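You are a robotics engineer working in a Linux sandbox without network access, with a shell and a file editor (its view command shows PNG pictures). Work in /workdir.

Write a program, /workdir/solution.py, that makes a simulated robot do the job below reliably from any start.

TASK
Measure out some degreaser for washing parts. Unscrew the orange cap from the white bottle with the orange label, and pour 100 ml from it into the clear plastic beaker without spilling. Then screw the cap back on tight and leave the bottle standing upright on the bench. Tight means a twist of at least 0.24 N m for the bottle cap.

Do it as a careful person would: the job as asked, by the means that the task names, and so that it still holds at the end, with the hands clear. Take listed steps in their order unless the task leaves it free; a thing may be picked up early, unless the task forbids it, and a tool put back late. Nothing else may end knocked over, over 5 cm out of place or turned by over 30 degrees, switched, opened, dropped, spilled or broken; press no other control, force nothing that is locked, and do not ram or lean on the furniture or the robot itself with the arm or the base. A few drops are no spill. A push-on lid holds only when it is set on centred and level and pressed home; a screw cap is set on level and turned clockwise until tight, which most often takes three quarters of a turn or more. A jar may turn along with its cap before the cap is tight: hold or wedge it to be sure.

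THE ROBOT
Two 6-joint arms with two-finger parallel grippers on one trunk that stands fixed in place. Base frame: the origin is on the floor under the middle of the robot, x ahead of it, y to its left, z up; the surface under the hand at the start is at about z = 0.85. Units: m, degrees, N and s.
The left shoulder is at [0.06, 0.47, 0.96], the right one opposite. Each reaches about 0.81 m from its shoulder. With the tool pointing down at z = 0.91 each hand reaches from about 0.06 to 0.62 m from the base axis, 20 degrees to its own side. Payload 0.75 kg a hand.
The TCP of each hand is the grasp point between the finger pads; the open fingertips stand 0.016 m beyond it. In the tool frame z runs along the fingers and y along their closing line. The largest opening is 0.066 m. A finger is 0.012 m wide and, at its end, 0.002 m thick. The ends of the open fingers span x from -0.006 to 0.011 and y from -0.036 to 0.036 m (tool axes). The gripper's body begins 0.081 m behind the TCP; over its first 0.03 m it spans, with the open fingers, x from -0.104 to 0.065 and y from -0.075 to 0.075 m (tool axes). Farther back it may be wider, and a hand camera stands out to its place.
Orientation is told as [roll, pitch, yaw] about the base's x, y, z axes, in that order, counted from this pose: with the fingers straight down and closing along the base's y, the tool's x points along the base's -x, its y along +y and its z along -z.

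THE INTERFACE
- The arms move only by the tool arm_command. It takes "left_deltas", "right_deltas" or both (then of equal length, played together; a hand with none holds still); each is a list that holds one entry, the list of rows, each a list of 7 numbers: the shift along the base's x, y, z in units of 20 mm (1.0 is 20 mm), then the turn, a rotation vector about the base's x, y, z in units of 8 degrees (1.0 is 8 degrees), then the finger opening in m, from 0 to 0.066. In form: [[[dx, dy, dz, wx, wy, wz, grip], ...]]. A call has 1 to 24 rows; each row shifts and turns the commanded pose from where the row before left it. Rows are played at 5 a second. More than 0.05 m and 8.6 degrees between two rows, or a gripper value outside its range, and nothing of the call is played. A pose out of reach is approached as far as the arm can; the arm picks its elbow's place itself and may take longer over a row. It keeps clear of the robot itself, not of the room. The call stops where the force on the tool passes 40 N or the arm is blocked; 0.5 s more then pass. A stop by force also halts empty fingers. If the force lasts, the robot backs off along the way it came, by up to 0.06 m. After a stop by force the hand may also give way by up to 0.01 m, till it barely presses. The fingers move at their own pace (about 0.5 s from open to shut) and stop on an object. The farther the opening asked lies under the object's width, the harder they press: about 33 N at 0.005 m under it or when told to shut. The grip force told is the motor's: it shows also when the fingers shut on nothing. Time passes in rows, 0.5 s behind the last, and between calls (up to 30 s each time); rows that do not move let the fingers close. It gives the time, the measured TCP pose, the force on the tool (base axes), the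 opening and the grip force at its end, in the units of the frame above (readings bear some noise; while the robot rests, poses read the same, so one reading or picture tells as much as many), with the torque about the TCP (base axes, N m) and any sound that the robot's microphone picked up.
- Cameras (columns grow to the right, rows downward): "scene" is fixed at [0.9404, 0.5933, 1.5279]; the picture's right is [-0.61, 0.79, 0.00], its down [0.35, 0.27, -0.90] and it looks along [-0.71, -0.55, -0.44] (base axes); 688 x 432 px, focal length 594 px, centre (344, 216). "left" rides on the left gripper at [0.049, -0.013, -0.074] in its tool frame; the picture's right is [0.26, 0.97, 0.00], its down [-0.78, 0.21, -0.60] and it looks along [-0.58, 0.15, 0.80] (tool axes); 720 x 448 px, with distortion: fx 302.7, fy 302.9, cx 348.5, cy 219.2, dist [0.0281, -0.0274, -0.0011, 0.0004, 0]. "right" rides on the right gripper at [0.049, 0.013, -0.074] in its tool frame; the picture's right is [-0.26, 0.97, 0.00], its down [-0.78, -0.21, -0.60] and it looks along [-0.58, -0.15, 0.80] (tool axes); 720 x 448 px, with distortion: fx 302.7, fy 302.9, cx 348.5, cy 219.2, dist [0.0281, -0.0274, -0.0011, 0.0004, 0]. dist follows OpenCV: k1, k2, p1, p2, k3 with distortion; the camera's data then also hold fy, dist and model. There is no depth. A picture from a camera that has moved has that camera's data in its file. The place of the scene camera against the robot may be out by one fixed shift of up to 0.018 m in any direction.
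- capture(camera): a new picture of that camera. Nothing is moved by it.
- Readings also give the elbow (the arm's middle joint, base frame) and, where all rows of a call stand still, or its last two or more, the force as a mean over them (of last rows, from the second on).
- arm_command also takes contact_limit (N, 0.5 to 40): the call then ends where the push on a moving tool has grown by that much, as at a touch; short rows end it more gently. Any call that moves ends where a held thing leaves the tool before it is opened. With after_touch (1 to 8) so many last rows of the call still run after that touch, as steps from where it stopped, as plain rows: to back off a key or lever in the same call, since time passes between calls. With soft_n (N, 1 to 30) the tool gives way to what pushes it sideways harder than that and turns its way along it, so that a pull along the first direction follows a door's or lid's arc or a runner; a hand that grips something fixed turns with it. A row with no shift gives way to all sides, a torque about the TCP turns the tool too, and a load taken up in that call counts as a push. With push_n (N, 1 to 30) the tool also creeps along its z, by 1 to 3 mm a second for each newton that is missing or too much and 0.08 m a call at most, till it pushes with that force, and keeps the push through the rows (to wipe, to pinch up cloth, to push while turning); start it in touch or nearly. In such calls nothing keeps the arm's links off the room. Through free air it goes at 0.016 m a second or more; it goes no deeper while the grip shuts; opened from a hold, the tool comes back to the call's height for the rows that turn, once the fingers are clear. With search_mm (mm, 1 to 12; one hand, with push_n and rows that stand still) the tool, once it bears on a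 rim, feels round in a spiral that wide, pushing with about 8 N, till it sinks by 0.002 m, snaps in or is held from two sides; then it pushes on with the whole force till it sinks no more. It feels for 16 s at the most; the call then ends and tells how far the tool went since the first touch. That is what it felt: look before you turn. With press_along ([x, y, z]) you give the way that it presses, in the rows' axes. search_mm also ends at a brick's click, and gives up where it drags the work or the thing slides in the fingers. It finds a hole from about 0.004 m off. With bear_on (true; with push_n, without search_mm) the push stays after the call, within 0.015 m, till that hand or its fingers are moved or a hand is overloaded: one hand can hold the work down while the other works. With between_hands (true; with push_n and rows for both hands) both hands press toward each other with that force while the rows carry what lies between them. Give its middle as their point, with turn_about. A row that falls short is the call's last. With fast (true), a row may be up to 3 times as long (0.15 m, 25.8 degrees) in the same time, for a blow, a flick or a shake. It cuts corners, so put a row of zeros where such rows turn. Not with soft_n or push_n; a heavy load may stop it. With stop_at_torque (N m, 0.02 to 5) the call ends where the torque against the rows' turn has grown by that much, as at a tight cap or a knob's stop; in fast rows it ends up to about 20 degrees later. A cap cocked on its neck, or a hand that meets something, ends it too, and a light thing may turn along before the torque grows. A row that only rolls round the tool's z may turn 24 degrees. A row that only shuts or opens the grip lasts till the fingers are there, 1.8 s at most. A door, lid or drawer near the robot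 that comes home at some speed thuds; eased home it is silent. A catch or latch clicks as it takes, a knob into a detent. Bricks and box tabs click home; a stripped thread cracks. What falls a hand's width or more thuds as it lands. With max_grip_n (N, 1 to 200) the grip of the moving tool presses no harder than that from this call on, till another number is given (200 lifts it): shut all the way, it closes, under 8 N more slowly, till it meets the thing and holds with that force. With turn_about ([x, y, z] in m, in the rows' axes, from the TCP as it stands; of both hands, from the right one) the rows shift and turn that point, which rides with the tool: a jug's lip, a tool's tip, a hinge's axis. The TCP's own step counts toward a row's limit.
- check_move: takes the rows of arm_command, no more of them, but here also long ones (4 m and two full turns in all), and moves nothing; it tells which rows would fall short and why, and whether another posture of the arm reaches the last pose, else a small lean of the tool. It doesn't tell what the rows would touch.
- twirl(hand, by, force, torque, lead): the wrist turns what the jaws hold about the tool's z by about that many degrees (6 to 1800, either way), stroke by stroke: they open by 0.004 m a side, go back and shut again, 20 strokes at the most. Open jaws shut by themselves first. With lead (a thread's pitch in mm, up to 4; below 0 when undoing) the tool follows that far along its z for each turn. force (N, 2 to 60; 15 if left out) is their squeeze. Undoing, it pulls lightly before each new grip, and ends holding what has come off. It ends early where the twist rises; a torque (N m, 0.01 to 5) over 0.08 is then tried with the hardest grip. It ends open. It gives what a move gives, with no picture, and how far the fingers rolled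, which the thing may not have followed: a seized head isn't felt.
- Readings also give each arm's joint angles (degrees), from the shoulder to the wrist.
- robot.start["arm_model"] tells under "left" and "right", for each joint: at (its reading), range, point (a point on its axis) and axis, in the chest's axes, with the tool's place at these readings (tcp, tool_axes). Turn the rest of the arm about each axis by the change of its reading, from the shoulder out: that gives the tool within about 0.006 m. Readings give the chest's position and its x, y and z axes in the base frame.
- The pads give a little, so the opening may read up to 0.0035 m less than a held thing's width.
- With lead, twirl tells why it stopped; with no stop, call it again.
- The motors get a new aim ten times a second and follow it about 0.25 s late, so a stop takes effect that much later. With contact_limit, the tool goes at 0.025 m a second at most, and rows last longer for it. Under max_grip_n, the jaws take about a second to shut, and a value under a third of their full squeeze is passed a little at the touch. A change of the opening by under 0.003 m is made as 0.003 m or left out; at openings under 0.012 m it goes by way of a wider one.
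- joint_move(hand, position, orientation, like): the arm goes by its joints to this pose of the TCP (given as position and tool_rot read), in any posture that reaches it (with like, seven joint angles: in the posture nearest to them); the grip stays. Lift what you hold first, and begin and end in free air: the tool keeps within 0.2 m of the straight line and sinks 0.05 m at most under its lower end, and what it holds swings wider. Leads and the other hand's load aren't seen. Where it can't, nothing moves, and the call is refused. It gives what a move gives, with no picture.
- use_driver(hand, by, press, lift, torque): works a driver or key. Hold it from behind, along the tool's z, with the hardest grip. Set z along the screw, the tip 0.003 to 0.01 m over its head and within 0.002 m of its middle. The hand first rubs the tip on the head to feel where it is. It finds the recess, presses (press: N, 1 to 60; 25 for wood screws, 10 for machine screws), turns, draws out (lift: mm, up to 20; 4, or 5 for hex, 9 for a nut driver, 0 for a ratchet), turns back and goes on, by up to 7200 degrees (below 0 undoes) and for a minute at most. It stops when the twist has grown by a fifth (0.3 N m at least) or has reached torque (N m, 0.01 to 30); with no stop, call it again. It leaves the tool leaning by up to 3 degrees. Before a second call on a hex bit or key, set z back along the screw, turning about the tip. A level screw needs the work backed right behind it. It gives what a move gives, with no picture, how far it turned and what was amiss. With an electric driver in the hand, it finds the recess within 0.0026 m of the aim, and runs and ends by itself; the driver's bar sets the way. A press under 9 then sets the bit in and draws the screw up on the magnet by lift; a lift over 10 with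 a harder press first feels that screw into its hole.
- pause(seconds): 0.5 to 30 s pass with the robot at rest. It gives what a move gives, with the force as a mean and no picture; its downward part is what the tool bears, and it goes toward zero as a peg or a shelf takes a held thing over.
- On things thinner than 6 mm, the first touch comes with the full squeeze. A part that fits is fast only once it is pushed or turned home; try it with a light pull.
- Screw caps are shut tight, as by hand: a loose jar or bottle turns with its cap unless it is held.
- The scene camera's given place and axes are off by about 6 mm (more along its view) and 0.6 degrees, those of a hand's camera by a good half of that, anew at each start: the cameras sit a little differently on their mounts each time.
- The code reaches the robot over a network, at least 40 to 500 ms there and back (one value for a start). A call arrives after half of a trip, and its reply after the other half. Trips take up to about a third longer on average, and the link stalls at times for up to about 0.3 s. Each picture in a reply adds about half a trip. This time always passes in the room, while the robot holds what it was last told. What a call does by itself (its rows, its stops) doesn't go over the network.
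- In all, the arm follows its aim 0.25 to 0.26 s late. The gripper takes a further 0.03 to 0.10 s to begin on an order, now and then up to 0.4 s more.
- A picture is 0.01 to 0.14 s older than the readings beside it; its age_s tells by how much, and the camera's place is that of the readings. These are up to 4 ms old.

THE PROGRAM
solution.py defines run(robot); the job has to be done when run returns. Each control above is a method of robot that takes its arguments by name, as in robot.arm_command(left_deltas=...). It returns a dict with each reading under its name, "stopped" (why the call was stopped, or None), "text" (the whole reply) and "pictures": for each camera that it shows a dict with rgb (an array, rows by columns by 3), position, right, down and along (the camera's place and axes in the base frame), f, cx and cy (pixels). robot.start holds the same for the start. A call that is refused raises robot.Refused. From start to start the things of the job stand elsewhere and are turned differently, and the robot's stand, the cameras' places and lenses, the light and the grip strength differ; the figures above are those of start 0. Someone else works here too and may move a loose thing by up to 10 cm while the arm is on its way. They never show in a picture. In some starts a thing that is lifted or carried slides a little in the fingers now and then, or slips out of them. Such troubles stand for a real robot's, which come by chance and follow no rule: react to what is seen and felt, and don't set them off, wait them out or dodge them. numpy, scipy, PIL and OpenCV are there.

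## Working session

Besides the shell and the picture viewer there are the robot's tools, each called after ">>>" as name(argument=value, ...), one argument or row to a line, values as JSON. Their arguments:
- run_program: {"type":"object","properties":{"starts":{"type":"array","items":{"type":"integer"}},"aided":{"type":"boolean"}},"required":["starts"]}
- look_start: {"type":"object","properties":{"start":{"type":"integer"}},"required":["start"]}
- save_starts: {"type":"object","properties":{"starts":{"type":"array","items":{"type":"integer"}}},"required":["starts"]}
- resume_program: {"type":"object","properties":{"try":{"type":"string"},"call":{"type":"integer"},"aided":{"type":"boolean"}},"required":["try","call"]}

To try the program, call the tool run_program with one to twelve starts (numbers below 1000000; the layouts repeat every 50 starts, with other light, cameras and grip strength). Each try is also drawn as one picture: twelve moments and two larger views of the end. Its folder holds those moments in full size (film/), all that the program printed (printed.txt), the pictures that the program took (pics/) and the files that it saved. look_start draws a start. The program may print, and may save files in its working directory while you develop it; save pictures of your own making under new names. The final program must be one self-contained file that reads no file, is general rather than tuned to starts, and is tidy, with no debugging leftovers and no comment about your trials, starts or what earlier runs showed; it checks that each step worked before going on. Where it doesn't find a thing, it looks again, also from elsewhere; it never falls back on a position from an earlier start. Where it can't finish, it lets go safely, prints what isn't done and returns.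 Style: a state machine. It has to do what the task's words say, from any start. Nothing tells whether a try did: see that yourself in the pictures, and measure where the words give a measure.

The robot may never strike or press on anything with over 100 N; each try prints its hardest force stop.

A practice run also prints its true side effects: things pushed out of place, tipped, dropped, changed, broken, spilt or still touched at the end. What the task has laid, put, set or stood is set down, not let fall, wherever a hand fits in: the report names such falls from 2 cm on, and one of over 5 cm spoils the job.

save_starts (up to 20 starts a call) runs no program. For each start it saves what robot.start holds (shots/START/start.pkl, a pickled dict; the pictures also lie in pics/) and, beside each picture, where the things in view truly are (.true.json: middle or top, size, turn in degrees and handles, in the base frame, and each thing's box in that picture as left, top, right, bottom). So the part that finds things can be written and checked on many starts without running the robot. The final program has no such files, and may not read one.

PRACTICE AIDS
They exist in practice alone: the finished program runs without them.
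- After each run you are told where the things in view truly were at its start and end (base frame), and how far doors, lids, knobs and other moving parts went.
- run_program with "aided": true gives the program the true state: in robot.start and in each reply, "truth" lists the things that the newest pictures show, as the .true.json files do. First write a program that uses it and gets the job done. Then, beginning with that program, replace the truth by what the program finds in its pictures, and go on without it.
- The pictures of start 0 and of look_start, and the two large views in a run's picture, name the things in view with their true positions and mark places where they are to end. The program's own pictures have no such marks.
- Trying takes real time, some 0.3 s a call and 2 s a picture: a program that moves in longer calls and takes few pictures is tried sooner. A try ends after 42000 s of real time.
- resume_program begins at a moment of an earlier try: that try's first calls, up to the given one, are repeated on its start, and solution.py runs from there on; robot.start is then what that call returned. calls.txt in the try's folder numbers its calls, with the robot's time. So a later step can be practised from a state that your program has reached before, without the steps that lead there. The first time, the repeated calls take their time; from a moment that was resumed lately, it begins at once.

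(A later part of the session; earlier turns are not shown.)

```bash
cd /workdir; cat src/e_arms.py src/f_plan.py
```

```text
# ---------------------------------------------------------------- arms

SHOULDER = {"left": np.array([0.06, 0.47, 0.96]), "right": np.array([0.06, -0.47, 0.96])}
UPPER_ARM, FOREARM, HAND, ELBOW_SET = 0.3059, 0.300, 0.200, 11.31
JOINT_LIMITS = np.array([(-175, 175), (-104, 70), (-90, 90), (22, 178), (-175, 175), (-105, 126), (-175, 175)])
WRIST_BEND = {"left": 1, "right": -1}
DOWN = np.diag([-1.0, 1.0, -1.0])
OPEN = 0.066


def pointing(azimuth, pitch, roll=0.0):
    """Tool axes with the fingers toward 'azimuth', 'pitch' below level, rolled about their own line."""
    return turn(azimuth * UP) @ turn([0, pitch - 90, 0]) @ DOWN @ turn(roll * UP)


def told(axes):
    """Tool axes as the robot tells them: roll, pitch and yaw."""
    m = axes @ DOWN
    yaw = bearing(m[:, 0])
    m = turn(-yaw * UP) @ m
    return [bearing([m[1, 1], -m[1, 2]]), bearing([m[0, 0], -m[2, 0]]), yaw]


def joints_for(side, pose):
    """The joint angles at a tool pose, in the posture that this arm works in; None if out of reach."""
    wrist = pose.at(-HAND) - SHOULDER[side]
    cosine = (wrist @ wrist - UPPER_ARM ** 2 - FOREARM ** 2) / (2 * UPPER_ARM * FOREARM)
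    if abs(cosine) > 1:
        return None
    elbow = math.acos(cosine)
    upper = angle(wrist, UP) - math.degrees(math.atan2(FOREARM * math.sin(elbow), UPPER_ARM + FOREARM * cosine))
    forearm = turn(bearing(wrist) * UP) @ turn([0, upper + math.degrees(elbow), 0])
    hand = forearm.T @ pose.R
    twist, bend, roll = bearing(hand[:, 2]), angle(hand[:, 2], UP), bearing(hand[2] * [-1, 1, 0])
    if WRIST_BEND[side] < 0:
        twist, bend, roll = twist + 180, -bend, roll + 180
    mirror = -WRIST_BEND[side]
    angles = [mirror * bearing(wrist), upper - ELBOW_SET, 0, math.degrees(elbow) + ELBOW_SET, mirror * twist, bend, mirror * roll]
    return (np.array(angles) + 180) % 360 - 180


def pose_at(side, angles):
    """The tool's pose at some joint angles."""
    swivel, twist, roll = -WRIST_BEND[side] * angles[[0, 4, 6]]
    upper_arm = turn(swivel * UP) @ turn([0, angles[1] + ELBOW_SET, 0])
    forearm = upper_arm @ turn([0, angles[3] - ELBOW_SET, 0])
    hand = forearm @ turn(twist * UP) @ turn([0, angles[5], 0]) @ turn(roll * UP)
    return Pose(SHOULDER[side] + (UPPER_ARM * upper_arm + FOREARM * forearm + HAND * hand) @ UP, hand)


def room(side, pose):
    """Degrees left at a tool pose to the nearest joint limit, or to a straight wrist, where the arm sticks."""
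    angles = joints_for(side, pose)
    if angles is None:
        return -90.0
    return min((angles - JOINT_LIMITS[:, 0]).min(), (JOINT_LIMITS[:, 1] - angles).min(),
               abs(angles[5]) - 6, 110 - abs(angles[4]))


def between(a, b, count):
    """Poses along the straight way from a to b."""
    spin = turn_of(b.R @ a.R.T)
    return [Pose(a.p + t * (b.p - a.p), turn(t * spin) @ a.R) for t in np.linspace(0, 1, count)]


def strides(shift, spin, pace):
    """A move as rows of (shift, spin) that go 'pace' at most."""
    count = math.ceil(max(norm(shift) / pace, norm(spin) / min(8.0, 400 * pace), 1))
    return [(np.divide(shift, count), np.divide(spin, count))] * count


class Arm:
    """One arm. Its soft joints leave the tool off its aim, so goals are reached by the readings."""

    def __init__(self, rig, side):
        self.rig, self.side = rig, side
        self.aim = self.pose
        self.opening = OPEN if self.read("grip_force") < 5 else 0.0
        self.camera_error, self.camera_known = np.zeros(3), 0.5

    def read(self, name):
        return self.rig.readings[f"{self.side}_{name}"]

    @property
    def pose(self):
        return Pose(self.read("position"), Rotation.from_euler("xyz", self.read("tool_rot"), degrees=True).as_matrix() @ DOWN)

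    @property
    def width(self):
        return self.read("gripper_width")

    @property
    def wrist(self):
        return self.read("joint angles")[6]

    @property
    def twist(self):
        """The torque against a clockwise roll."""
        return -float(np.dot(self.read("ft_torque"), self.pose.axis))

    def holds(self, widths):
        return self.opening == 0 and widths[0] < self.width < widths[1]

    def look(self, settle=0.5):
        """A picture of this hand's camera, whose true place is taken from where it sees the open fingers."""
        if settle:
            self.rig.call("pause", seconds=settle)
        picture, tool = self.rig.picture(self.side), self.pose
        if self.camera_known < 0.85 and self.opening == OPEN and self.width > OPEN - 0.0005:
            error, known = camera_error(View(picture), tool)
            if known > self.camera_known:
                self.camera_error, self.camera_known = error, known
        return View({**picture, "position": picture["position"] + tool.R @ self.camera_error}, tool, self.width)

    def follow(self, steps, **options):
        """Shifts and turns the aim by a (shift, spin) for each row. False if the arm was stopped or fell short."""
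        rows = [[float(x) for x in (*np.divide(shift, 0.02), *np.divide(spin, 8), self.opening)] for shift, spin in steps]
        for done in range(0, len(rows), 24):
            reply = self.rig.call("arm_command", **{f"{self.side}_deltas": [rows[done:done + 24]]}, **options)
            if reply["stopped"] or "out of reach" in reply["text"] and np.any(steps):
                self.aim = self.pose
                return False
        for shift, spin in steps:
            self.aim = self.aim.turned(turn(spin)).shifted(shift)
        return True

    def play(self, shift, spin, count, **options):
        return self.follow([(np.divide(shift, count), np.divide(spin, count))] * count, **options)

    def nudge(self, shift, spin=(0.0, 0.0, 0.0), pace=0.01):
        """Moves the aim by 'pace' a row at most."""
        return self.follow(strides(shift, spin, pace))

    def go(self, goal, pace=0.02, within=0.004, tries=4):
        """Goes straight to a pose in free air, till the readings lie within so much of it. The aim leads only so far."""
        for _ in range(tries):
            shift, spin = goal.p - self.pose.p, turn_of(goal.R @ self.pose.R.T)
            if norm(shift) < within and norm(spin) < 400 * within:
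                break
            aim = np.clip(self.aim.p + shift, goal.p - [0.03, 0.03, 0.015], goal.p + [0.03, 0.03, 0.08])
            if not self.nudge(aim - self.aim.p, spin, pace):
                raise Setback(f"the {self.side} arm was stopped on its way")

    def rise(self, height):
        """Goes straight up. The aim has to lead by some centimetres before the shoulder's friction gives."""
        goal = self.pose.p[2] + height
        while self.pose.p[2] < goal - 0.003:
            lead = self.aim.p[2] - self.pose.p[2]
            if lead > 0.085 or not self.nudge(np.clip(goal - self.pose.p[2], 0.006, 0.02) * UP, pace=0.005):
                self.ease(min(self.aim.p[2] - self.pose.p[2], 0.04))
                raise Setback(f"the {self.side} hand does not rise")

    def settle(self, goal, within):
        """Goes to a pose till at least its height is right. The arm sticks and jumps, so that may take several goes."""
        for _ in range(10):
            self.go(goal, 0.004, 0.0, 1)
            if abs(goal.p[2] - self.pose.p[2]) < within:
                break

    def ease(self, lead):
        """Sets the aim so far over the tool, so that it neither presses nor pulls much."""
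        self.nudge((self.pose.p[2] + lead - self.aim.p[2]) * UP, pace=0.006)

    def land(self):
        """Lowers what the hand holds, without turning it, till the hand no longer follows its aim."""
        heights, axes = [self.pose.p[2]], self.pose.R
        while len(heights) < 30:
            self.nudge(-0.006 * UP, 0.6 * turn_of(axes @ self.pose.R.T), 0.003)
            heights.append(self.pose.p[2])
            lead = 0.012 if heights[0] - heights[-1] > 0.005 else -0.016
            if len(heights) > 2 and heights[-3] - heights[-1] < 0.003 and self.aim.p[2] < heights[-1] + lead:
                return
        raise Setback(f"the {self.side} hand does not feel the bench")

    def flex(self, shift):
        """The step that moves the tool sideways by the wrist alone, whose light joints follow finer than the arm's."""
        lever = HAND * self.aim.axis
        spin = np.degrees(np.cross(lever, shift)) / HAND ** 2
        return np.cross(np.radians(spin), lever), spin

    def steer(self, shift):
        """Moves the tool a little sideways, till the readings have gone that far or something holds it."""
        goal, asked = self.pose.p + shift, np.zeros(3)
        for _ in range(6):
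            step = self.flex(goal - self.pose.p)
            if norm(step[0]) < 0.0005 or norm(asked) > norm(shift) + 0.002:
                break
            self.follow([step])
            asked += step[0]

    def rub(self, shift, advance, count=18):
        """Moves sideways and along the tool's z, rolling to and fro so that what it holds slides rather than sticks."""
        step, spin = self.flex(shift / count)
        self.follow([(step + self.aim.axis * advance / count, spin + self.aim.axis * (8 if row % 6 < 3 else -8)) for row in range(count)])

    def roll(self, degrees, advance=0.0, rate=20.0, **options):
        """Turns the wrist alone about the tool's z and moves along it."""
        return self.play(advance * self.aim.axis, degrees * self.aim.axis, math.ceil(abs(degrees) / rate) or 1, **options)

    def swing_to(self, goal):
        """Goes with all joints turning evenly, so that the wrist unwinds and none meets its end. Friction may read as a push."""
        end = joints_for(self.side, goal)
        if end is None:
            raise Setback(f"the {self.side} arm does not reach that far")
        for pace in (0.03, 0.012):
            start = np.array(self.read("joint angles"))
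            legs = np.linspace(start, end, math.ceil(abs(end - start).max() / 20) + 2)
            poses = [self.aim] + [pose_at(self.side, angles) for angles in legs[1:]]
            if self.follow([row for a, b in zip(poses, poses[1:]) for row in strides(b.p - a.p, turn_of(b.R @ a.R.T), pace)]):
                return
        raise Setback(f"the {self.side} arm was stopped on its way")

    def flip_to(self, goal):
        """Gets the wrist into its working posture on the way to a pose."""
        reply = self.rig.call("joint_move", hand=self.side, position=goal.p.tolist(), orientation=told(goal.R),
                              like=joints_for(self.side, goal).tolist())
        self.aim = self.pose if reply["stopped"] else goal
        if reply["stopped"]:
            raise Setback(f"the {self.side} arm was stopped on its way")

    def grip(self, opening):
        self.opening = opening
        self.play(np.zeros(3), np.zeros(3), 3)


class Rig:
    """The robot with its latest readings."""

    def __init__(self, robot):
        self.robot, self.readings = robot, dict(robot.start)
        self.left, self.right = Arm(self, "left"), Arm(self, "right")

    def call(self, name, **arguments):
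        try:
            reply = getattr(self.robot, name)(**arguments)
        except self.robot.Refused as refusal:
            raise Setback(f"{name} was refused: {refusal}") from None
        self.readings.update(reply)
        return reply

    @property
    def time(self):
        return self.readings["time_s"]

    def picture(self, camera):
        return self.call("capture", camera=camera)["pictures"][camera]

    def scene(self):
        return View(self.picture("scene"))


# ---------------------------------------------------------------- planning

GRIP_HEIGHT, GOOD_GRIP, HIGHEST_GRIP = 0.090, 0.105, 0.124
LEAST_GAP, SAFE_GAP, FREE_FRONT = 0.048, 0.09, 0.18  # from the bench's front edge
LEFT_REACH, MOST_STRETCH, LIFTING_REACH, LIFTING_ELBOW = 0.455, 0.035, 0.70, 74
STREAM_THROW, HAND_GAP = 0.012, 0.026
# (tilt, height of the mouth over the rim): as low as bottle and hand allow, since a long stream scatters.
SPOUT = ((0, 0.216), (20, 0.21), (40, 0.175), (58, 0.122), (66, 0.082), (70, 0.062), (75, 0.05), (82, 0.039), (90, 0.032), (100, 0.028))
GAZE_RAY = (-0.18, 0.32, 1.0)
CAMERA = np.array([0.0486, -0.0129, -0.0741])
PARK = Pose([0.42, 0.43, 1.16], pointing(0, 80, -90))


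def block(xs, ys, zs):
    return np.stack(np.meshgrid(*(np.linspace(a, b, math.ceil((b - a) / 0.02) + 1) for a, b in (xs, ys, zs))), -1).reshape(-1, 3)


HAND_SHAPE = np.vstack([finger(1, OPEN), finger(-1, OPEN), finger(1, OPEN) * [1, 0.8, 0.75], finger(-1, OPEN) * [1, 0.8, 0.75],
                        block((-0.036, 0.036), (-0.075, 0.075), (-0.111, -0.07)),
                        block((-0.104, 0.065), (-0.035, 0.035), (-0.111, -0.07)),
                        block((-0.04, 0.04), (-0.045, 0.045), (-0.25, -0.111))])


def gap_to(beaker_at, points):
    """The least distance from some points to the beaker."""
    beside = np.linalg.norm(points[:, :2] - beaker_at[:2], axis=1) - RIM_RADIUS
    return float(np.hypot(np.maximum(beside, 0), np.maximum(points[:, 2] - BENCH - RIM, 0)).min())


def side_grip(place, azimuth, height=GRIP_HEIGHT, back=0.0):
    """The right tool's pose at a bottle that stands at 'place'. Far back it dips, as its camera looks upward."""
    return Pose([place[0], place[1], BENCH + height] - back * heading(azimuth), pointing(azimuth, 15 * (back > 0.1)))


def berth(place, beaker_at):
    """(cost, azimuth) of the best way for the right hand to hold a bottle at 'place'; None if there is none."""
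    straight = bearing(place - SHOULDER["right"])
    options = []
    for azimuth in straight + np.arange(-60, 41, 4):
        poses = [side_grip(place, azimuth, *at) for at in ((GRIP_HEIGHT, 0), (0.175, 0), (0.175, 0.08))]
        gap = gap_to(beaker_at, poses[0].place(HAND_SHAPE))
        ease = min(room("right", pose) for pose in poses)
        if gap > 0.005 and ease > 4 and poses[2].at(-HAND)[0] > 0.10:
            tightness = np.interp(gap, (0.005, 0.018, 0.04), (7.0, 1.8, 0.0))
            options.append((abs(azimuth - straight + 8) / 40 + tightness + max(14 - ease, 0) / 8, azimuth))
    return min(options, default=None)


def strain(tool):
    """How hard it is for the right arm to lift the bottle at some pose; over 1 it may stall."""
    angles = joints_for("right", tool)
    elbow = 0 if angles is None else angles[3]
    return max((norm((tool.p - SHOULDER["right"])[:2]) - LIFTING_REACH) / 0.027, (LIFTING_ELBOW - elbow) / 10, 0)


def stretch_to(place):
    """How far a place lies beyond where the left hand works from above with ease."""
    return norm((place - SHOULDER["left"])[:2]) - LEFT_REACH


def stand_for(bottle_at, beaker_at, edge, to_left):
    """(place, azimuth) where both hands can work on the bottle, clear of the beaker and of the bench's edge.

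    Places are as the right arm reads them; 'to_left' takes them to the left arm's.
    """
    grid = [(x, y) for x in edge + np.arange(LEAST_GAP + 0.006, FREE_FRONT, 0.01) for y in np.arange(0.04, 0.27, 0.01)]
    options = []
    for x, y in [bottle_at[:2]] + grid:
        place = np.array([x, y, BENCH])
        stretch = stretch_to(place + to_left)
        way = berth(place, beaker_at) if -0.07 < stretch < MOST_STRETCH and x > edge + LEAST_GAP else None
        if way and norm((place - beaker_at)[:2]) > 0.12:
            distance = norm((place - bottle_at)[:2])
            risks = np.maximum([stretch / 0.016, 1.3 * strain(side_grip(place, way[1])), (edge + SAFE_GAP - x) / 0.024], 0)
            options.append((way[0] + 5 * distance + (distance > 0) + risks @ risks, len(options), place, way[1]))
    if not options:
        raise Setback("no place is free where both hands reach the bottle")
    return min(options)[2:]


def before_cap(bottle, axes):
    """The left tool's pose from which its camera sees the cap between the open fingers."""
    return Pose(bottle.at(CAP_TOP) + axes @ [0.02, 0, -0.08], axes)


def cap_grip(start, goal):
    """The best axes of the left tool for carrying the bottle by its cap from one place to another."""
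    straight = bearing(start - SHOULDER["left"])

    def merit(axes):
        poses = [Pose(place + (CAP_TOP + rise) * UP, axes) for place in (start, (start + goal) / 2, goal) for rise in (0, 0.06)]
        poses.append(before_cap(Pose(start), axes))
        return min(min(room("left", pose) for pose in poses), 18) - angle(axes[:, 2], -UP) / 20

    return max((pointing(straight + off, pitch) for off in (0, 15, 30) for pitch in range(25, 86, 5)), key=merit)


def holding(bottle, azimuth, held):
    """The right tool's pose at a standing bottle, as high on it as it is held now."""
    return Pose(bottle.at(held.p[0]), swing(UP, bottle.axis) @ pointing(azimuth, 0))


def gazing(eye, point, ray, up):
    """The left tool's pose with its camera at 'eye', 'point' along 'ray' and upward toward 'up' (tool axes)."""
    def frame(ahead, above):
        side = unit(np.cross(ahead, above))
        return np.c_[unit(ahead), side, np.cross(unit(ahead), side)]

    axes = frame(np.subtract(point, eye), UP) @ frame(ray, up).T
    return Pose(eye - axes @ CAMERA, axes)


def tipped(rim, azimuth, tilt, held):
    """The right tool's pose with the bottle tilted to the left over the rim; farther up and back where the hand would come near it."""
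    mouth = rim + np.interp(tilt, *np.transpose(SPOUT)) * UP - STREAM_THROW * heading(azimuth + 90)
    axes = pointing(azimuth, 0, -tilt)
    tool = Pose(mouth - axes @ held.at(MOUTH), axes)
    lack = np.clip(HAND_GAP - gap_to(rim, tool.place(HAND_SHAPE) + (BENCH + RIM - rim[2]) * UP), 0, 0.018)
    return tool.shifted(lack * (0.8 * UP - 0.7 * heading(azimuth)))


def pour_way(rim, held, edge):
    """The best azimuth of the right hand for pouring. The bottle's foot swings low, so it keeps to the bench's free front."""
    straight = bearing(rim - SHOULDER["right"])

    def merit(azimuth):
        poses = [tipped(rim, azimuth, tilt, held) for tilt in (0, 50, 75, 100)]
        behind = max(0.14 - min(pose.at(-HAND)[0] for pose in poses), 0)
        beyond = max((poses[-1] @ held).p[0] - max(rim[0] - 0.03, edge + FREE_FRONT), 0)
        return min(min(room("right", pose) for pose in poses), 20) - abs(azimuth - straight + 25) / 6 - 200 * behind - 600 * beyond

    return max(straight + np.arange(-70, 11, 2), key=merit)


def lookout(point, nearest, elevation):
    """The left tool's pose for watching the beaker past the cap in its fingers; farther back and flatter where it is far off."""
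    straight, options = bearing(SHOULDER["left"] - point), []
    for distance in np.arange(nearest, 0.52, 0.01):
        height = max(nearest * math.sin(math.radians(elevation)), 0.42 * distance)
        for azimuth in straight + np.arange(-30, 31, 10):
            eye = point + math.sqrt(distance ** 2 - height ** 2) * heading(azimuth) + height * UP
            pose = gazing(eye, point, GAZE_RAY, (0, 1, 0))
            ease = min(room("left", pose), room("left", pose.shifted(0.04 * UP)), 20)
            options.append((150 * distance + abs(azimuth - straight) / 10 - ease + 200 * max(0.26 - pose.p[0], 0), len(options), pose))
    return min(options)[2]
```

```bash
cd /workdir; sed -n 1,420p src/g_job.py
```

```text
# ---------------------------------------------------------------- the job

WRIST_END, CAP_GRIP, CAP_PLAY, MOST_LEAN = 165, 0.001, 0.0025, 6.5
BODY_WIDTHS, BOTTLE_WIDTHS, CAP_WIDTHS = (0.056, 0.067), (0.022, 0.067), (0.026, 0.037)
SAFE_TILT, LAST_TILT, PULSE, STOP_LAG = 58.0, 106.0, 5.0, 1.8
HOOK_TILT, HOOK_SHIFT = 8.0, 0.0045
TIGHT, FIRM, LEAST_TURN = 0.29, 0.36, 200
WATCH_RAY = (-0.25, 0.05, 1.0)
WATCHES = (((0.26, 0.34, 1.26), (0.45, 0.03, 0.93)), ((0.30, 0.20, 1.28), (0.45, -0.20, 0.90)),
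           ((0.28, 0.40, 1.30), (0.45, 0.18, 0.93)), ((0.38, 0.28, 1.22), (0.42, -0.08, 0.90)))
MOST_VISITS = {"survey": 6, "fetch": 2, "straddle": 8, "regrip": 6, "bring": 24, "unscrew": 6, "seat": 5, "tighten": 7, "let_go": 3}
MOST_POURS = 5


class Job:
    """The state machine. Each state is a method that checks its own work and returns the next state.

    Each arm reads the same spot differently. Places are kept as the right arm reads them.
    """

    def __init__(self, robot):
        self.rig = Rig(robot)
        self.left, self.right = self.rig.left, self.rig.right
        self.visits = Counter()
        self.bench = BENCH            # its height as the scene camera sees it
        self.bottle = None            # the bottle where it stands, or last stood
        self.beaker_at = None         # the middle of the beaker's rim
        self.edge = None              # the x of the bench's front edge
        self.to_room = np.zeros(3)    # from the right arm's places to the scene camera's
        self.to_left = None           # from the right arm's places to the left arm's
        self.azimuth = None           # from where the right hand holds the standing bottle
        self.held = None              # the bottle in the right tool's frame
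        self.girth = None             # the opening with which it was taken; it shrinks as the bottle comes to lean
        self.aloft = self.stood = False  # whether it is off the bench, and whether it has been brought to a stand
        self.cap = None               # the cap in the left tool's frame, told as the bottle that it would close
        self.mouth = None             # the bottle as the left camera last saw it
        self.beaker = None            # the beaker as the left camera last saw it
        self.rim = None               # where the rim has proved to be while pouring
        self.way = None               # from where the right hand pours
        self.tilt = self.reached = 0.0  # the bottle's tilt now, and when it last poured
        self.dry = 0.0                # the tint of the beaker's wall before anything went in
        self.level = self.volume = 0.0  # what the beaker last showed, and last showed at rest
        self.flow = 0.0
        self.turned, self.idle = 0.0, 0.0  # how far the cap is screwed on, and the twist while it turned freely
        self.opened = self.dosed = self.tight = self.standing = False

    def run(self):
        state = self.survey
        while state:
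            name = state.__name__
            self.visits[name] += 1
            if self.visits[name] > MOST_VISITS.get(name, 12):
                self.give_up()
                break
            try:
                state = state()
            except Setback as setback:
                print(f"{name}: {setback}")
                state = self.take_stock
        self.report()

    @property
    def to_pour(self):
        """After too many failed pours the bottle is at least closed again."""
        return not self.dosed and self.visits["carry"] < MOST_POURS

    @property
    def unmoved(self):
        """Whether the capped bottle stands as it was found. Once carried it may lean, and is no mark to measure from."""
        return not (self.opened or self.aloft or self.stood)

    @property
    def astride(self):
        """Whether the right fingers are round the bottle's body. Even open they rub on it, enough to lift it."""
        grip = self.bottle and self.right.pose.p - self.bottle.p
        return grip is not None and norm(grip[:2]) < 0.03 and grip[2] < BODY[2][0]

    # ------------------------------------------------------------ looking

    def watch(self, number=0):
        """Takes the left hand up and out of the way, to where it overlooks the bench."""
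        eye, point = WATCHES[number]
        goal = gazing(np.array(eye), point, WATCH_RAY, (-1, 0, 0))
        if norm(goal.p - self.left.pose.p) > 0.03:
            self.left.swing_to(goal)

    def park(self):
        """Takes the left hand to its side, first up and back from what it is close to."""
        left, way = self.left, PARK.p - self.left.pose.p
        if norm(way) > 0.04:
            with suppress(Setback):
                left.go(left.pose.shifted(0.2 * way + np.clip(1.09 - left.pose.p[2], 0, 0.06) * UP), 0.02, 0.02, 2)
            left.swing_to(PARK)

    def views(self):
        """Pictures to search in, from ever more places."""
        yield self.rig.scene()
        for number in range(len(WATCHES)):
            self.watch(number)
            yield self.left.look()
            if number % 2:
                yield self.rig.scene()

    def find_both(self, view, near=None):
        """The capped bottle and the beaker, or None for each. The scene camera tells distance best by the bench's height."""
        bottle, beaker = find_bottle(view) if self.unmoved else None, find_beaker(view, near)
        if view.on_hand:
            return bottle, beaker
        if bottle and beaker:
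            self.bench = (bottle.p[2] + beaker.p[2]) / 2
        return bottle and grounded(view, bottle, CAP_MIDDLE, self.bench), beaker and grounded(view, beaker, RIM, self.bench)

    def survey(self):
        self.watch()
        self.stood, bottle, beaker, gap = False, None, None, None
        for view in self.views():
            seen, seen_beaker = self.find_both(view)
            bottle, beaker, gap = bottle or seen, beaker or seen_beaker, gap or seen and edge_gap(view, seen)
            if bottle and beaker and gap:
                self.bottle = Pose([*(bottle.at(CAP_MIDDLE) - self.to_room)[:2], BENCH])
                self.beaker_at, self.edge = beaker.at(RIM) - self.to_room, self.bottle.p[0] - gap
                self.watch()
                return self.approach
        missing = "the bottle" if bottle is None else "the beaker" if beaker is None else "the bench's edge"
        raise Setback(f"{missing} is not to be seen")

    def look_round(self):
        """Looks where the beaker and the bench's edge are, measured from the bottle. What is hidden is taken to have stayed."""
        measured = False
        for look in (self.rig.scene, self.left.look):
            view = look()
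            bottle, beaker = self.find_both(view, self.beaker_at + self.to_room)
            shift = self.to_room
            if bottle and norm((bottle.at(CAP_MIDDLE) - self.bottle.at(CAP_MIDDLE))[:2]) < 0.07:
                shift, gap = (bottle.at(CAP_MIDDLE) - self.bottle.at(CAP_MIDDLE)) * [1, 1, 0], edge_gap(view, bottle)
                if gap and not measured and abs(self.bottle.p[0] - gap - self.edge) < 0.05:
                    self.edge, measured = self.bottle.p[0] - gap, True
            if not view.on_hand:
                self.beaker_at, self.to_room = self.beaker_at + self.to_room - shift, shift
            if beaker:
                self.beaker_at = beaker.at(RIM) - shift
                if measured or not self.unmoved:
                    return

    # ------------------------------------------------------------ taking the bottle

    def hover(self, azimuth, height, back, within):
        """Brings the right hand to a place by the bottle and looks. Returns how far the top was from where it was thought."""
        cap = self.bottle.at(CAP_MIDDLE)
        goal = side_grip(cap, azimuth, cap[2] - BENCH - CAP_MIDDLE + height, back)
        self.right.go(goal.turned(swing(UP, self.bottle.axis)), 0.02 if back else 0.01, within, 6)
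        seen = (track_open_bottle if self.opened else track_bottle)(self.right.look(), self.bottle)
        if seen is None:
            raise Setback("the right hand does not see the bottle")
        self.bottle = seen if back < 0.1 else Pose(seen.at(CAP_MIDDLE) - CAP_MIDDLE * UP)
        return norm(seen.at(CAP_MIDDLE) - cap)

    def approach(self):
        """Looks at the bottle from well before it and chooses the way to it."""
        if self.right.read("joint angles")[5] > 0:
            self.right.flip_to(Pose([0.42, -0.27, 1.11], pointing(28, 0)))
        straight = bearing(self.bottle.p - SHOULDER["right"]) - 8
        self.right.go(side_grip(self.bottle.p, straight, 0.245, 0.2), 0.04, 0.02)
        self.hover(straight, 0.18, 0.2, 0.008)
        if not self.choose_way():
            return self.fetch
        return self.straddle if self.hover(self.azimuth, 0.175, 0.08, 0.004) < 0.025 else self.approach

    def choose_way(self):
        self.look_round()
        way = berth(self.bottle.p, self.beaker_at)
        if way:
            self.azimuth = way[1]
        return way is not None

    def fetch(self):
        """Where the right hand has no way to the bottle, the left one carries it by its cap to a better place."""
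        left, seen = self.left, Pose([*(self.bottle.p + self.to_room)[:2], BENCH])
        shift = (stand_for(self.bottle.p, self.beaker_at, self.edge, self.to_room)[0] - self.bottle.p) * [1, 1, 0]
        axes = cap_grip(seen.p, seen.p + shift)
        left.swing_to(before_cap(seen, axes))
        for back in (0.04, 0.02, 0.0, 0.0):
            seen = self.sight_cap(seen)
            left.go(Pose(seen.at(CAP_TOP - 0.004) - back * axes[:, 2], axes), 0.008, 0.002)
        left.grip(0.0)
        if not left.holds(CAP_WIDTHS):
            raise Setback("the left hand missed the cap")
        left.rise(0.018)
        left.go(left.pose.shifted(shift), 0.012, 0.008)
        left.land()
        self.free_left()
        left.go(left.pose.shifted(-0.06 * axes[:, 2]), 0.015, 0.02, 1)
        return self.survey

    def straddle(self):
        """The bottle is as wide as the open fingers, so they go round its neck and slide down over the shoulder."""
        if not self.opened and not self.choose_way():
            return self.approach
        miss = self.hover(self.azimuth, 0.175, 0.08, 0.004)
        if miss > 0.012:
            return self.straddle if miss < 0.03 or self.opened else self.approach
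        self.hover(self.azimuth, 0.170, 0.0, 0.003)
        for _ in range(3):
            if self.hover(self.azimuth, 0.150, 0.0, 0.0015) < 0.002:
                break
        return self.grasp

    def grasp(self):
        right = self.right
        start, neck = right.pose, self.bottle.at(0.150)
        for drop in (0.023, 0.150 - GRIP_HEIGHT):
            right.go(Pose(neck - drop * UP, start.R), 0.005, 0.003, 3)
        return self.shut_right

    def lean(self):
        """How far the top of the bottle leans away from the right hand that holds it on the bench."""
        tool, capped = self.right.pose, not self.opened
        seen = find_leaning(self.rig.scene(), tool.p + self.to_room + (self.bench - self.bottle.p[2]) * UP, self.held.p[0], capped)
        if seen is None:
            held = find_hold(self.right.look(), capped)
            seen = held and tool @ held
        return 90 - angle(seen.axis, heading(bearing(tool.axis))) if seen else 0.0

    def straighten(self):
        """Moves the right hand till the bottle stands over its foot. False if the foot slides along instead."""
        right, last = self.right, math.inf
        for _ in range(4):
            lean = self.lean()
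            if not 0.7 * MOST_LEAN < abs(lean) < last - 2:
                break
            right.nudge(-math.radians(lean) * self.held.p[0] * heading(bearing(right.pose.axis)), pace=0.004)
            last = abs(lean)
        return abs(lean) < MOST_LEAN

    def regrip(self):
        """The bottle has slid in the fingers and may lean. Now that it stands they right it, open and follow it down."""
        print("the bottle has shifted in the fingers")
        right = self.right
        right.ease(-0.005)
        straight = self.straighten()
        right.ease(0.008)
        right.grip(OPEN)
        if not straight:
            self.straighten()
        right.go(right.pose.shifted(min(self.bottle.p[2] + GRIP_HEIGHT + 0.003 - right.pose.p[2], 0) * UP), 0.005, 0.003, 3)
        return self.shut_right

    def shut_right(self):
        right, self.held = self.right, None
        right.ease(0.008)
        right.grip(0.0)
        if not right.holds(BODY_WIDTHS):
            raise Setback("the right hand has no good hold of the bottle")
        self.girth = right.width
        self.note_standing()
        return self.bring

    def note_standing(self):
        """Takes the bottle to stand on the bench between the right fingers."""
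        pose, floor = self.right.pose, self.bottle.p[2]
        self.aloft, self.held = False, grip_at(pose.p[2] - floor)
        self.bottle = Pose([*(pose @ self.held).p[:2], floor], self.bottle.R)

    def check_hold(self):
        """Whether the right fingers are still on the bottle's body. Up on its shoulder, their opening tells how high."""
        if not self.right.holds(BOTTLE_WIDTHS):
            raise Setback("the bottle is not in the right hand")
        if not self.right.holds(BODY_WIDTHS):
            self.held = grip_at(np.interp(self.right.width, (0.030, BODY_WIDTHS[0]), (0.168, 0.140)))
        return self.right.holds(BODY_WIDTHS)

    def shifted(self):
        """Whether the standing bottle has slid or turned in the right fingers since they took it."""
        if self.held.p[0] > GOOD_GRIP or self.right.width < self.girth - 0.0018:
            return True
        return self.stood and self.visits["regrip"] < 3 and abs(self.lean()) > MOST_LEAN

    def need_hold(self):
        if not self.check_hold() or self.held.p[0] > HIGHEST_GRIP:
            raise Setback("the bottle has slid down too far")

    # ------------------------------------------------------------ moving the bottle

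    def clearance(self, tool):
        """How far the right hand and the bottle in it would be from the beaker."""
        return gap_to(self.beaker_at, tool.place(np.vstack([HAND_SHAPE, self.held.place(surface(BODY))])))

    def lift(self):
        """Takes the bottle off the bench. Far out the shoulder is too weak for that, so the bottle is slid in first."""
        arm, height, self.aloft = self.right, self.right.pose.p[2], True
        for _ in range(7):
            inward = bearing(SHOULDER["right"] - arm.pose.p)
            ways = [0.016 * heading(inward + off) for off in (0, 25, -25, 50, -50)]
            ways = [way for way in ways if self.clearance(arm.pose.shifted(way)) > 0.01
                    and (way[0] > -0.003 or arm.pose.p[0] + way[0] > self.edge + LEAST_GAP)]
            while (strain(arm.pose) < 1 or not ways) and arm.aim.p[2] - arm.pose.p[2] < 0.06:
                if not arm.nudge(0.012 * UP, pace=0.006):
                    break
                if arm.pose.p[2] > height + 0.008:
                    return
            self.need_hold()
            if not ways:
                break
            arm.ease(0.03)
            arm.nudge(ways[0], pace=0.004)
        raise Setback("the right arm does not lift the bottle")

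    def haul(self, goal, pace):
        """Carries the bottle through free air. The stretched arm's friction may read as a push, so a stop is not final."""
        for _ in range(3):
            with suppress(Setback):
                return self.right.go(goal, pace, 0.008, 3)
            self.check_hold()
            pace = 0.006
        self.right.go(goal, pace, 0.008, 3)

    def bring(self):
        """Stands the bottle where the left hand reaches its top from above."""
        if not self.aloft and self.shifted():
            return self.regrip
        self.look_round()
        to_left = self.to_room if self.to_left is None else self.to_left
        place, azimuth = stand_for(self.bottle.p, self.beaker_at, self.edge, to_left)
        inside = self.bottle.p[0] > self.edge + LEAST_GAP - 0.006 and stretch_to(self.bottle.p + to_left) < MOST_STRETCH + 0.01
        if self.stood and inside and self.clearance(holding(self.bottle, self.azimuth, self.held)) > 0.003:
            place, azimuth = self.bottle.p, self.azimuth
        shift = (place - self.bottle.p) * [1, 1, 0]
        if norm(shift) > 0.005 and not self.aloft:
            self.lift()
        if self.aloft:
            self.bottle = self.bottle.turned(turn((azimuth - self.azimuth) * UP)).shifted(shift)
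            self.azimuth = azimuth
            self.set_down()
            return self.bring
        if not self.opened:
            return self.centre
        return self.carry if self.to_pour else self.offer

    def set_down(self):
        """Carries the bottle to its stand, just over the bench or high where the beaker is in the way, and lands it."""
        self.check_hold()
        start, low = self.right.pose, holding(self.bottle.shifted(0.02 * UP), self.azimuth, self.held)
        if start.p[2] > low.p[2] + 0.04 or min(map(self.clearance, between(start, low, 8))) < 0.012:
            high = low.shifted((RIM + 0.02) * UP)
            self.haul(start.shifted(max(high.p[2] - start.p[2], 0) * UP), 0.01)
            self.haul(high, 0.015)
            self.haul(low.shifted(0.025 * UP), 0.008)
        else:
            self.haul(low, 0.015)
        self.right.land()
        self.check_hold()
        self.note_standing()
        self.stood = True

    # ------------------------------------------------------------ taking the cap off

    def in_line(self, bottle, height):
        """The left tool's pose on the bottle's axis at some height, rolled as it is now."""
        now = self.left.pose
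        return Pose(bottle.at(height), swing(now.axis, -bottle.axis) @ now.R)

    def sight_cap(self, guess):
        seen = track_cap(self.left.look(), guess)
        if seen is None:
            raise Setback("the left hand does not see the cap")
        self.mouth = seen
        return seen

    def centre(self):
        """Brings the open left hand over the cap."""
        place = np.r_[(self.bottle.p + (self.to_room if self.to_left is None else self.to_left))[:2], BENCH]
        azimuth = bearing(place - SHOULDER["left"])
        self.left.swing_to(Pose(place + (CAP_TOP + 0.075) * UP - 0.02 * heading(azimuth), pointing(azimuth, 82)))
        seen = self.sight_cap(Pose(place))
        known, self.to_left = self.to_left is not None, seen.at(CAP_TOP) - CAP_TOP * UP - self.bottle.p
        if not known and room("left", self.in_line(seen, CAP_TOP + 0.04)) < 12:
            self.stood = False
            return self.bring
        self.left.go(self.in_line(seen, CAP_TOP + 0.04), 0.015, 0.004)
        return self.unscrew if self.to_pour else self.retake

    def close_in(self):
        """Gets the open left fingers round the cap, deep enough to keep it but short of the ring under it."""
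        left, seen = self.left, self.mouth
        for tries_left in reversed(range(9)):
            seen = self.sight_cap(seen)
            goal = self.in_line(seen, CAP_TOP + CAP_GRIP)
            miss = left.pose.inverse.place(goal.p)
            slack = 1 if tries_left > 1 else 2
            if miss[2] > 0.027:
                left.go(self.in_line(seen, CAP_TOP + 0.022), 0.01, 0.003)
            elif abs(miss[2]) > slack * CAP_PLAY or norm(miss[:2]) > 0.005 or angle(goal.axis, left.pose.axis) > slack * 1.3:
                left.settle(goal, 0.002)
            elif norm(miss[:2]) > slack * 0.0015:
                left.steer(goal.p - left.pose.p)
            else:
                return seen
        raise Setback("the left hand does not get round the cap")

    def take_cap(self, wrist):
        """Shuts the left hand on the cap, along the bottle's axis and with the wrist at some angle."""
        left, self.cap = self.left, None
        if left.opening != OPEN:
            left.grip(OPEN)
        left.roll(left.wrist - wrist)
        seen = self.close_in()
        cap = left.pose.inverse @ seen
        left.grip(0.0)
        if not left.holds(CAP_WIDTHS):
            raise Setback("the left hand missed the cap")
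        self.cap = cap

    def pull_cap(self):
        """Lifts the cap gently. Where it holds on to the bottle, the hand goes back down."""
        left = self.left
        start, bottle_height = left.pose, self.right.pose.p[2]
        for _ in range(8):
            left.nudge(-0.008 * start.axis, pace=0.004)
```

```bash
cd /workdir; sed -n 421,830p src/g_job.py
```

```text
            if self.right.pose.p[2] > bottle_height + 0.004 or not left.holds(CAP_WIDTHS):
                break
            if left.pose.p[2] > start.p[2] + 0.02:
                self.opened, self.mouth = True, start @ self.cap
                self.sight_mouth(0.008)
                left.go(left.pose.shifted(0.04 * UP), 0.015, 0.015)
                return True
        if left.holds(CAP_WIDTHS):
            left.go(start, 0.005, 0.002)
        return False

    def unscrew(self):
        """Turns the cap as far as the wrist goes. If it doesn't come off then, it gets another turn."""
        self.take_cap(-WRIST_END)
        self.left.roll(-2 * WRIST_END, -0.0025, 15)
        if not self.pull_cap():
            return self.unscrew
        return self.carry if self.to_pour else self.offer

    def past_cap(self, settle=0.5):
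        """A picture of the left camera, with the cap in the fingers masked out. Notes where the cap has shifted."""
        view = self.left.look(settle)
        if not self.left.holds(CAP_WIDTHS):
            raise Setback("the cap is not in the left hand")
        fingers, view.hidden = view.hidden, np.zeros_like(view.hidden)
        cap, (sure,) = refind(view, view.tool @ self.cap, loose_cap, CAP_MIDDLE, 0.003, 1.0)
        if sure > 0.5:
            self.cap = self.cap.shifted(view.tool.inverse.place(cap.at(CAP_MIDDLE)) - self.cap.at(CAP_MIDDLE))
        if sure < 0.7:
            other, (surer,) = refind(view, view.tool @ self.cap, loose_cap, CAP_MIDDLE, 0.012, 20)
            if surer > max(sure + 0.05, 0.65):
                cap, self.cap = other, view.tool.inverse @ other
        view.hidden = fingers
        view.hide(cap.place(surface(CAP)), 2)
        return view

    def sight_mouth(self, slide):
        seen = track_open_bottle(self.past_cap(), self.mouth, slide)
        if seen is None:
            raise Setback("the left hand does not see the open bottle")
        self.mouth = seen

    # ------------------------------------------------------------ pouring

    def over_beaker(self, tilt, rise=0.0):
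        return tipped(self.rim, self.way, tilt, self.held).shifted(rise * UP)

    def carry(self):
        """Takes the open bottle upright to a place over the beaker."""
        self.left.swing_to(PARK)
        self.look_round()
        self.rim = np.array([*self.beaker_at[:2], self.bottle.p[2] + RIM])
        self.way = pour_way(self.rim, self.held, self.edge)
        self.lift()
        start, goal = self.right.pose, self.over_beaker(0, 0.035)
        self.haul(Pose([*(start.p - 0.015 * unit(start.p - SHOULDER["right"]))[:2], goal.p[2]], start.R), 0.01)
        self.need_hold()
        self.haul(goal, 0.015)
        return self.take_aim

    def sight_beaker(self, view, still):
        """Finds the beaker anew. If it is farther off than 'still' it has been moved, and the rim's place follows."""
        seen = track_beaker(view, self.beaker)
        if seen is None:
            raise Setback("the left hand does not see the beaker")
        shift, self.beaker = (seen.at(RIM) - self.beaker.at(RIM)) * [1, 1, 0], seen
        if norm(shift) > still:
            self.rim, self.beaker_at, self.dry = self.rim + shift, self.beaker_at + shift, 0.0
        return norm(shift) > still

    def sight_spout(self, view, *slides):
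        """Measures the rim's place from the bottle's mouth, if the picture shows it."""
        read, level = self.right.pose @ self.held, swing(UP, self.beaker.axis)
        guess = read.turned(level, self.rim).shifted(self.beaker.at(RIM) - self.rim)
        for slide in slides if view.shows(view.project(guess.at(MOUTH)), 15) else ():
            seen, (ring, white, *_) = refind(view, guess, open_bottle, MOUTH, slide)
            if ring > 0.7 and white > 0.5:
                self.rim = read.at(MOUTH) - level.T @ (seen.at(MOUTH) - self.beaker.at(RIM))
                return True
        return False

    def take_aim(self):
        """Tilts the bottle short of pouring and sets it over the beaker, as one picture shows both."""
        self.beaker = Pose([*(self.beaker_at + self.to_room)[:2], BENCH])
        self.left.swing_to(lookout(self.beaker.at(0.075), 0.37, 36))
        if self.sight_beaker(self.past_cap(), 0.045):
            return self.follow_beaker
        for tilt in (20, 40, SAFE_TILT):
            self.tilt = tilt
            self.right.go(self.over_beaker(tilt, 0.025), 0.012, 0.008, 2)
        self.held = find_hold(self.right.look(), False) or self.held
        self.need_hold()
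        sightings, still = 0, 0.015
        for elevation in (30, 37, 25, 33):
            view = self.past_cap()
            if self.sight_beaker(view, still):
                return self.follow_beaker
            if self.sight_spout(view, *((0.015, 0.04) if sightings else (0.06, 0.025))):
                self.right.go(self.over_beaker(self.tilt), 0.008, 0.004)
                sightings, still = sightings + 1, 0.015
                if sightings == 2:
                    break
            else:
                self.left.go(lookout(self.beaker.at(0.075), 0.35, elevation), 0.012, 0.006)
                still = 0.03
        if not sightings:
            raise Setback("the left hand does not see the bottle's mouth")
        self.left.go(lookout(self.beaker.at(0.035), 0.27, 33), 0.012, 0.006)
        view = self.past_cap()
        if self.sight_beaker(view, 0.03):
            raise Setback("the beaker was moved")
        if self.level:
            return self.resume
        self.dry = wall_tint(view, self.beaker)
        return self.pour

    def follow_beaker(self):
        print("the beaker was moved")
        self.set_upright()
        self.park()
        self.way = pour_way(self.rim, self.held, self.edge)
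        self.haul(self.over_beaker(0, 0.035), 0.012)
        return self.take_aim

    def tip(self, tilt):
        """Rolls the bottle to some tilt and keeps its mouth over the beaker."""
        miss = self.over_beaker(tilt).p - self.right.pose.p
        spin, self.tilt = (self.tilt - tilt) * self.right.aim.axis, tilt
        if not self.right.nudge(miss * (norm(miss) > 0.005), spin, 0.01):
            raise Setback("the right arm was stopped while pouring")

    def rock(self, spins):
        """Tilts the bottle by the wrist alone, by so many degrees in each row."""
        if not self.right.follow([(np.zeros(3), -spin * self.right.aim.axis) for spin in spins]):
            raise Setback("the right arm was stopped while pouring")
        self.tilt += sum(spins)

    def gauge(self):
        """Reads the level, and keeps track of the beaker and the bottle's mouth."""
        view = self.past_cap(0)
        self.need_hold()
        if self.sight_beaker(view, 0.012):
            raise Setback("the beaker was moved")
        volume = volume_of(wall_tint(view, self.beaker) - self.dry)
        self.level = volume or self.level
        self.sight_spout(view, 0.012, 0.035)
        return volume

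    def pour(self):
        """Tilts on while the level rises too slowly. The stream makes waves, so it is stopped well short of the dose."""
        marks, unread = [], 0
        now = tipped_at = self.rig.time
        while self.tilt < LAST_TILT:
            volume = self.gauge()
            tilt = self.reached = self.tilt
            cycle, now = self.rig.time - now, self.rig.time
            unread = unread + 1 if marks and not volume else 0
            self.flow = 8.0
            if volume:
                marks = [mark for mark in marks if mark[0] > now - 6.5] + [(now, volume)]
                if len(marks) > 2:
                    times, volumes = np.transpose(marks)
                    self.flow, volume = np.polyfit(times - now, volumes, 1)
            if unread > 1 or volume + (STOP_LAG + cycle) * np.clip(self.flow, 3.5, 10) > DOSE - 8:
                self.rock([-PULSE / 2] * 2)
                return self.top_up
            if not marks:
                tilt, tipped_at = tilt + max((88 - tilt) / 8, min(0.6 * cycle, 1.1)), now
            elif self.flow < 2.4 and now > tipped_at + 5:
                tilt, tipped_at = tilt + 1, now
            self.tip(tilt)
        raise Setback("the bottle gives no more")

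    def resume(self):
        """Goes on with a pour that was broken off, from a little short of its tilt."""
        goal, self.flow = self.reached - PULSE - 1.5, 0.0
        while self.tilt < goal:
            self.tip(min(self.tilt + 4, goal))
            self.gauge()
        return self.top_up

    def top_up(self):
        """Reads the calm level and adds what is missing in pulses. 'gain' is what a pulse of full length is thought to give."""
        gain, share = 3.2 * np.clip(self.flow, 4, 10), 0.0
        for _ in range(14):
            self.rig.call("pause", seconds=2.0)
            volume = self.gauge()
            if volume < self.volume - 15:
                raise Setback("the level is not to be read")
            if share:
                gain = max(0.6 * (volume - self.volume) / share, 0.5 * gain)
            self.volume, missing = volume, DOSE - volume
            if missing < 2:
                self.dosed = True
                return self.put_back
            if missing > 40:
                self.tip(self.tilt + PULSE)
                return self.pour
            self.tip(self.tilt + np.clip((missing - gain) / 18, 0.3 * (gain < missing), 1))
            rows = int(np.clip(16 * missing / max(gain, 7) - 2, 0, 14))
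            share, self.reached = (rows + 2) / 16, self.tilt + PULSE
            self.rock([PULSE / 5] * 5 + [0] * rows + [-PULSE / 5] * 5)
        raise Setback("the level does not reach the dose")

    def set_upright(self):
        """The right hand needs room for this, so the left one leaves as soon as nothing can run out."""
        for tilt in (75, 66, SAFE_TILT, 40, 20, 0):
            if tilt < self.tilt:
                if tilt < SAFE_TILT:
                    self.park()
                self.right.go(self.over_beaker(tilt, min(0.001 * (85 - tilt), 0.03)), 0.012, 0.008, 2)
                self.tilt = tilt

    def put_back(self):
        self.set_upright()
        self.park()
        return self.bring

    # ------------------------------------------------------------ putting the cap on

    def over_mouth(self, lift):
        """The left tool's pose with the cap in line with the bottle and so far over its seat."""
        cap = self.left.pose @ self.cap
        tool = self.left.pose.turned(swing(cap.axis, self.mouth.axis), cap.at(CAP_MIDDLE))
        return tool.shifted(self.mouth.at(CAP_MIDDLE + lift) - cap.at(CAP_MIDDLE))

    def cap_gap(self):
        """How high the cap in the left hand is over its seat."""
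        return float((self.left.pose @ self.cap).at(CAP_MIDDLE)[2] - self.mouth.at(CAP_MIDDLE)[2])

    def offer(self):
        """Brings the cap over the mouth, with the wrist wound back. Each further try looks from another side."""
        left, self.mouth = self.left, Pose(self.bottle.p + self.to_left)
        azimuth = bearing(self.mouth.p - SHOULDER["left"])
        aside = 0.02 * heading(110 * self.visits["offer"]) * (self.visits["offer"] > 1)
        left.swing_to(Pose(self.mouth.at(CAP_TOP + 0.075) - 0.015 * heading(azimuth) + aside, pointing(azimuth, 82, -WRIST_END + 15)))
        left.roll(left.wrist - WRIST_END)
        self.sight_mouth(0.03)
        left.go(self.over_mouth(0.045), 0.012, 0.004)
        self.sight_mouth(0.008)
        self.to_left = self.mouth.at(CAP_TOP) - CAP_TOP * UP - self.bottle.p
        return self.seat

    def hook(self, low):
        """Lowers the cap aslant, with its skirt beyond one side of the neck, draws it back against the neck and levels it."""
        left = self.left
        goal = self.over_mouth(0.022)
        goal = goal.turned(turn(HOOK_TILT * np.cross(UP, low)), (goal @ self.cap).at(CAP[0][0])).shifted(HOOK_SHIFT * low)
        left.go(goal, 0.008, 0.002)
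        left.steer(goal.p - left.pose.p)
        left.nudge((0.007 - self.cap_gap()) * UP, pace=0.003)
        left.rub(-0.010 * low, 0.003)
        goal = self.over_mouth(self.cap_gap() - 0.008)
        left.nudge(goal.p - left.pose.p, turn_of(goal.R @ left.pose.R.T), 0.003)

    def seat(self):
        """Gets the cap down over the neck. Where it stays on the rim, the next try is from another side."""
        left = self.left
        for attempt in range(3):
            left.roll(left.wrist - WRIST_END)
            left.go(self.over_mouth(0.028), 0.008, 0.002)
            self.sight_mouth(0.005)
            self.hook(heading(bearing(left.pose.p - SHOULDER["left"]) + 90 + 120 * attempt))
            self.past_cap()
            if self.cap_gap() < 0.0075:
                self.opened, self.turned = False, 0.0
                askew = norm(self.cap.at(CAP_MIDDLE)[:2]) > 0.003 or angle(self.cap.axis, -UP) > 4
                return self.retake if askew else self.tighten
            left.rise(0.012)
        raise Setback("the cap does not go onto the neck")

    def retake(self):
        self.take_cap(WRIST_END)
        self.left.ease(-0.002)
        return self.tighten

    def tighten(self):
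        """Screws the cap down till the twist rises, then on in small steps till it is firm or the wrist is at its end."""
        left, start, free = self.left, self.left.wrist, True
        if not self.turned:
            left.roll(40, 0.0004)
            self.idle = float(np.clip(left.twist, 0.03, 0.08))
            free = left.roll(160, 0.0015, 14, stop_at_torque=0.2)
        if free:
            left.roll(left.wrist + WRIST_END - 12, 0.0008, 2.5, stop_at_torque=0.12)
        twists, twist = [0.0], 0.0
        while left.wrist > -WRIST_END - 5 and twist < FIRM and len(twists) < 20:
            left.roll(1.5)
            twists.append(left.twist - self.idle)
            twist = np.mean(twists[-2:])
        self.turned += start - left.wrist
        if not left.holds(CAP_WIDTHS):
            raise Setback("the left hand slipped off the cap")
        if twist > (TIGHT if len(twists) == 20 else FIRM):
            self.tight = self.turned > LEAST_TURN
            if not self.tight and self.visits["seat"] < 3:
                print("the cap has jammed on its thread")
                return self.unscrew
            return self.let_go
        if max(twists) < 0.1 and self.pull_cap():
            print("the cap has not taken its thread")
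            return self.offer
        return self.retake

    # ------------------------------------------------------------ letting go

    def free_left(self):
        """Opens the left hand and takes it up from the bottle."""
        left, self.cap = self.left, None
        left.grip(OPEN)
        if left.pose.p[2] < BENCH + CAP_TOP + 0.06:
            left.go(left.pose.shifted(0.06 * UP), 0.012, 0.01)

    def raise_right(self, height):
        """Opens the right hand and lets it slide up the bottle to some height over its foot."""
        self.right.grip(OPEN)
        self.held = None
        self.right.rise(self.bottle.p[2] + height - self.right.pose.p[2])

    def withdraw_right(self):
        right = self.right
        if norm((right.pose.p - self.bottle.p)[:2]) < 0.06:
            self.raise_right(0.163)
            right.go(right.pose.shifted(0.03 * UP - 0.1 * right.pose.axis), 0.015, 0.03, 1)

    def let_go(self):
        """The open right fingers still rub on the bottle, so the left hand holds it down while they slide off upward."""
        with suppress(Setback):
            self.raise_right(0.138)
        if self.astride:
            raise Setback("the right hand does not slide off the bottle")
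        self.free_left()
        self.withdraw_right()
        seen = self.sight_cap(Pose(self.bottle.p + self.to_left))
        self.standing = angle(seen.axis, UP) < 15
        self.left.swing_to(PARK)
        return None

    # ------------------------------------------------------------ setbacks

    def take_stock(self):
        """Stops any flow, sees what each hand still holds and goes on with what is left to do."""
        left, right = self.left, self.right
        if self.held and right.opening == 0 and not right.holds(BOTTLE_WIDTHS):
            print("the bottle has slipped from the right hand")
            self.bottle = Pose([*right.pose.p[:2], self.bottle.p[2]])
            self.held, self.aloft, self.stood, self.tilt = None, False, False, 0.0
        if self.tilt > 70:
            self.rock([-4] * 3)
        self.set_upright()
        if self.tight:
            return self.let_go
        if self.opened and not left.holds(CAP_WIDTHS):
            print("the cap has slipped from the left hand")
            return self.give_up
        if not self.opened:
            if self.held is None and left.holds(CAP_WIDTHS):
                left.land()
            self.free_left()
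        if self.held and right.opening == 0:
            return self.put_back
        if self.astride and right.opening == OPEN:
            return self.shut_right
        if self.bottle:
            self.withdraw_right()
        return self.straddle if self.opened else self.survey

    def lay_cap(self):
        left, rest = self.left, np.array([self.edge + 0.1, 0.33, BENCH])
        azimuth = bearing(rest - SHOULDER["left"])
        left.go(left.pose.shifted(0.05 * UP), 0.012, 0.015)
        left.swing_to(Pose(rest + 0.2 * UP, pointing(azimuth, 88)))
        left.go(Pose(rest + 0.06 * UP, pointing(azimuth, 88)), 0.015, 0.008)
        left.land()
        left.ease(0.012)

    def give_up(self):
        """Sets down what the hands hold, opens them and takes them away as far as the bottle stays put."""
        with suppress(Setback):
            if self.aloft:
                self.put_back()
        with suppress(Setback):
            if self.aloft:
                self.set_down()
        with suppress(Setback):
            if self.opened and self.left.holds(CAP_WIDTHS):
                self.lay_cap()
        with suppress(Setback):
            if self.held and not self.aloft:
                self.right.grip(OPEN)
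        with suppress(Setback):
            self.free_left()
            self.park()
        with suppress(Setback):
            if self.bottle and not (self.aloft or self.astride):
                self.withdraw_right()

    def report(self):
        checks = ((self.dosed, f"the dose is not poured (about {self.level:.0f} ml are in the beaker)"),
                  (self.volume < 1.1 * DOSE, f"too much was poured (about {self.volume:.0f} ml)"),
                  (self.tight, "the cap is not screwed back on tight"),
                  (self.standing, "the bottle was not seen standing free"))
        faults = [text for good, text in checks if not good]
        print("Not done: " + "; ".join(faults) if faults else f"Done: about {self.volume:.0f} ml poured, cap tight, bottle standing")


def run(robot):
    Job(robot).run()
```

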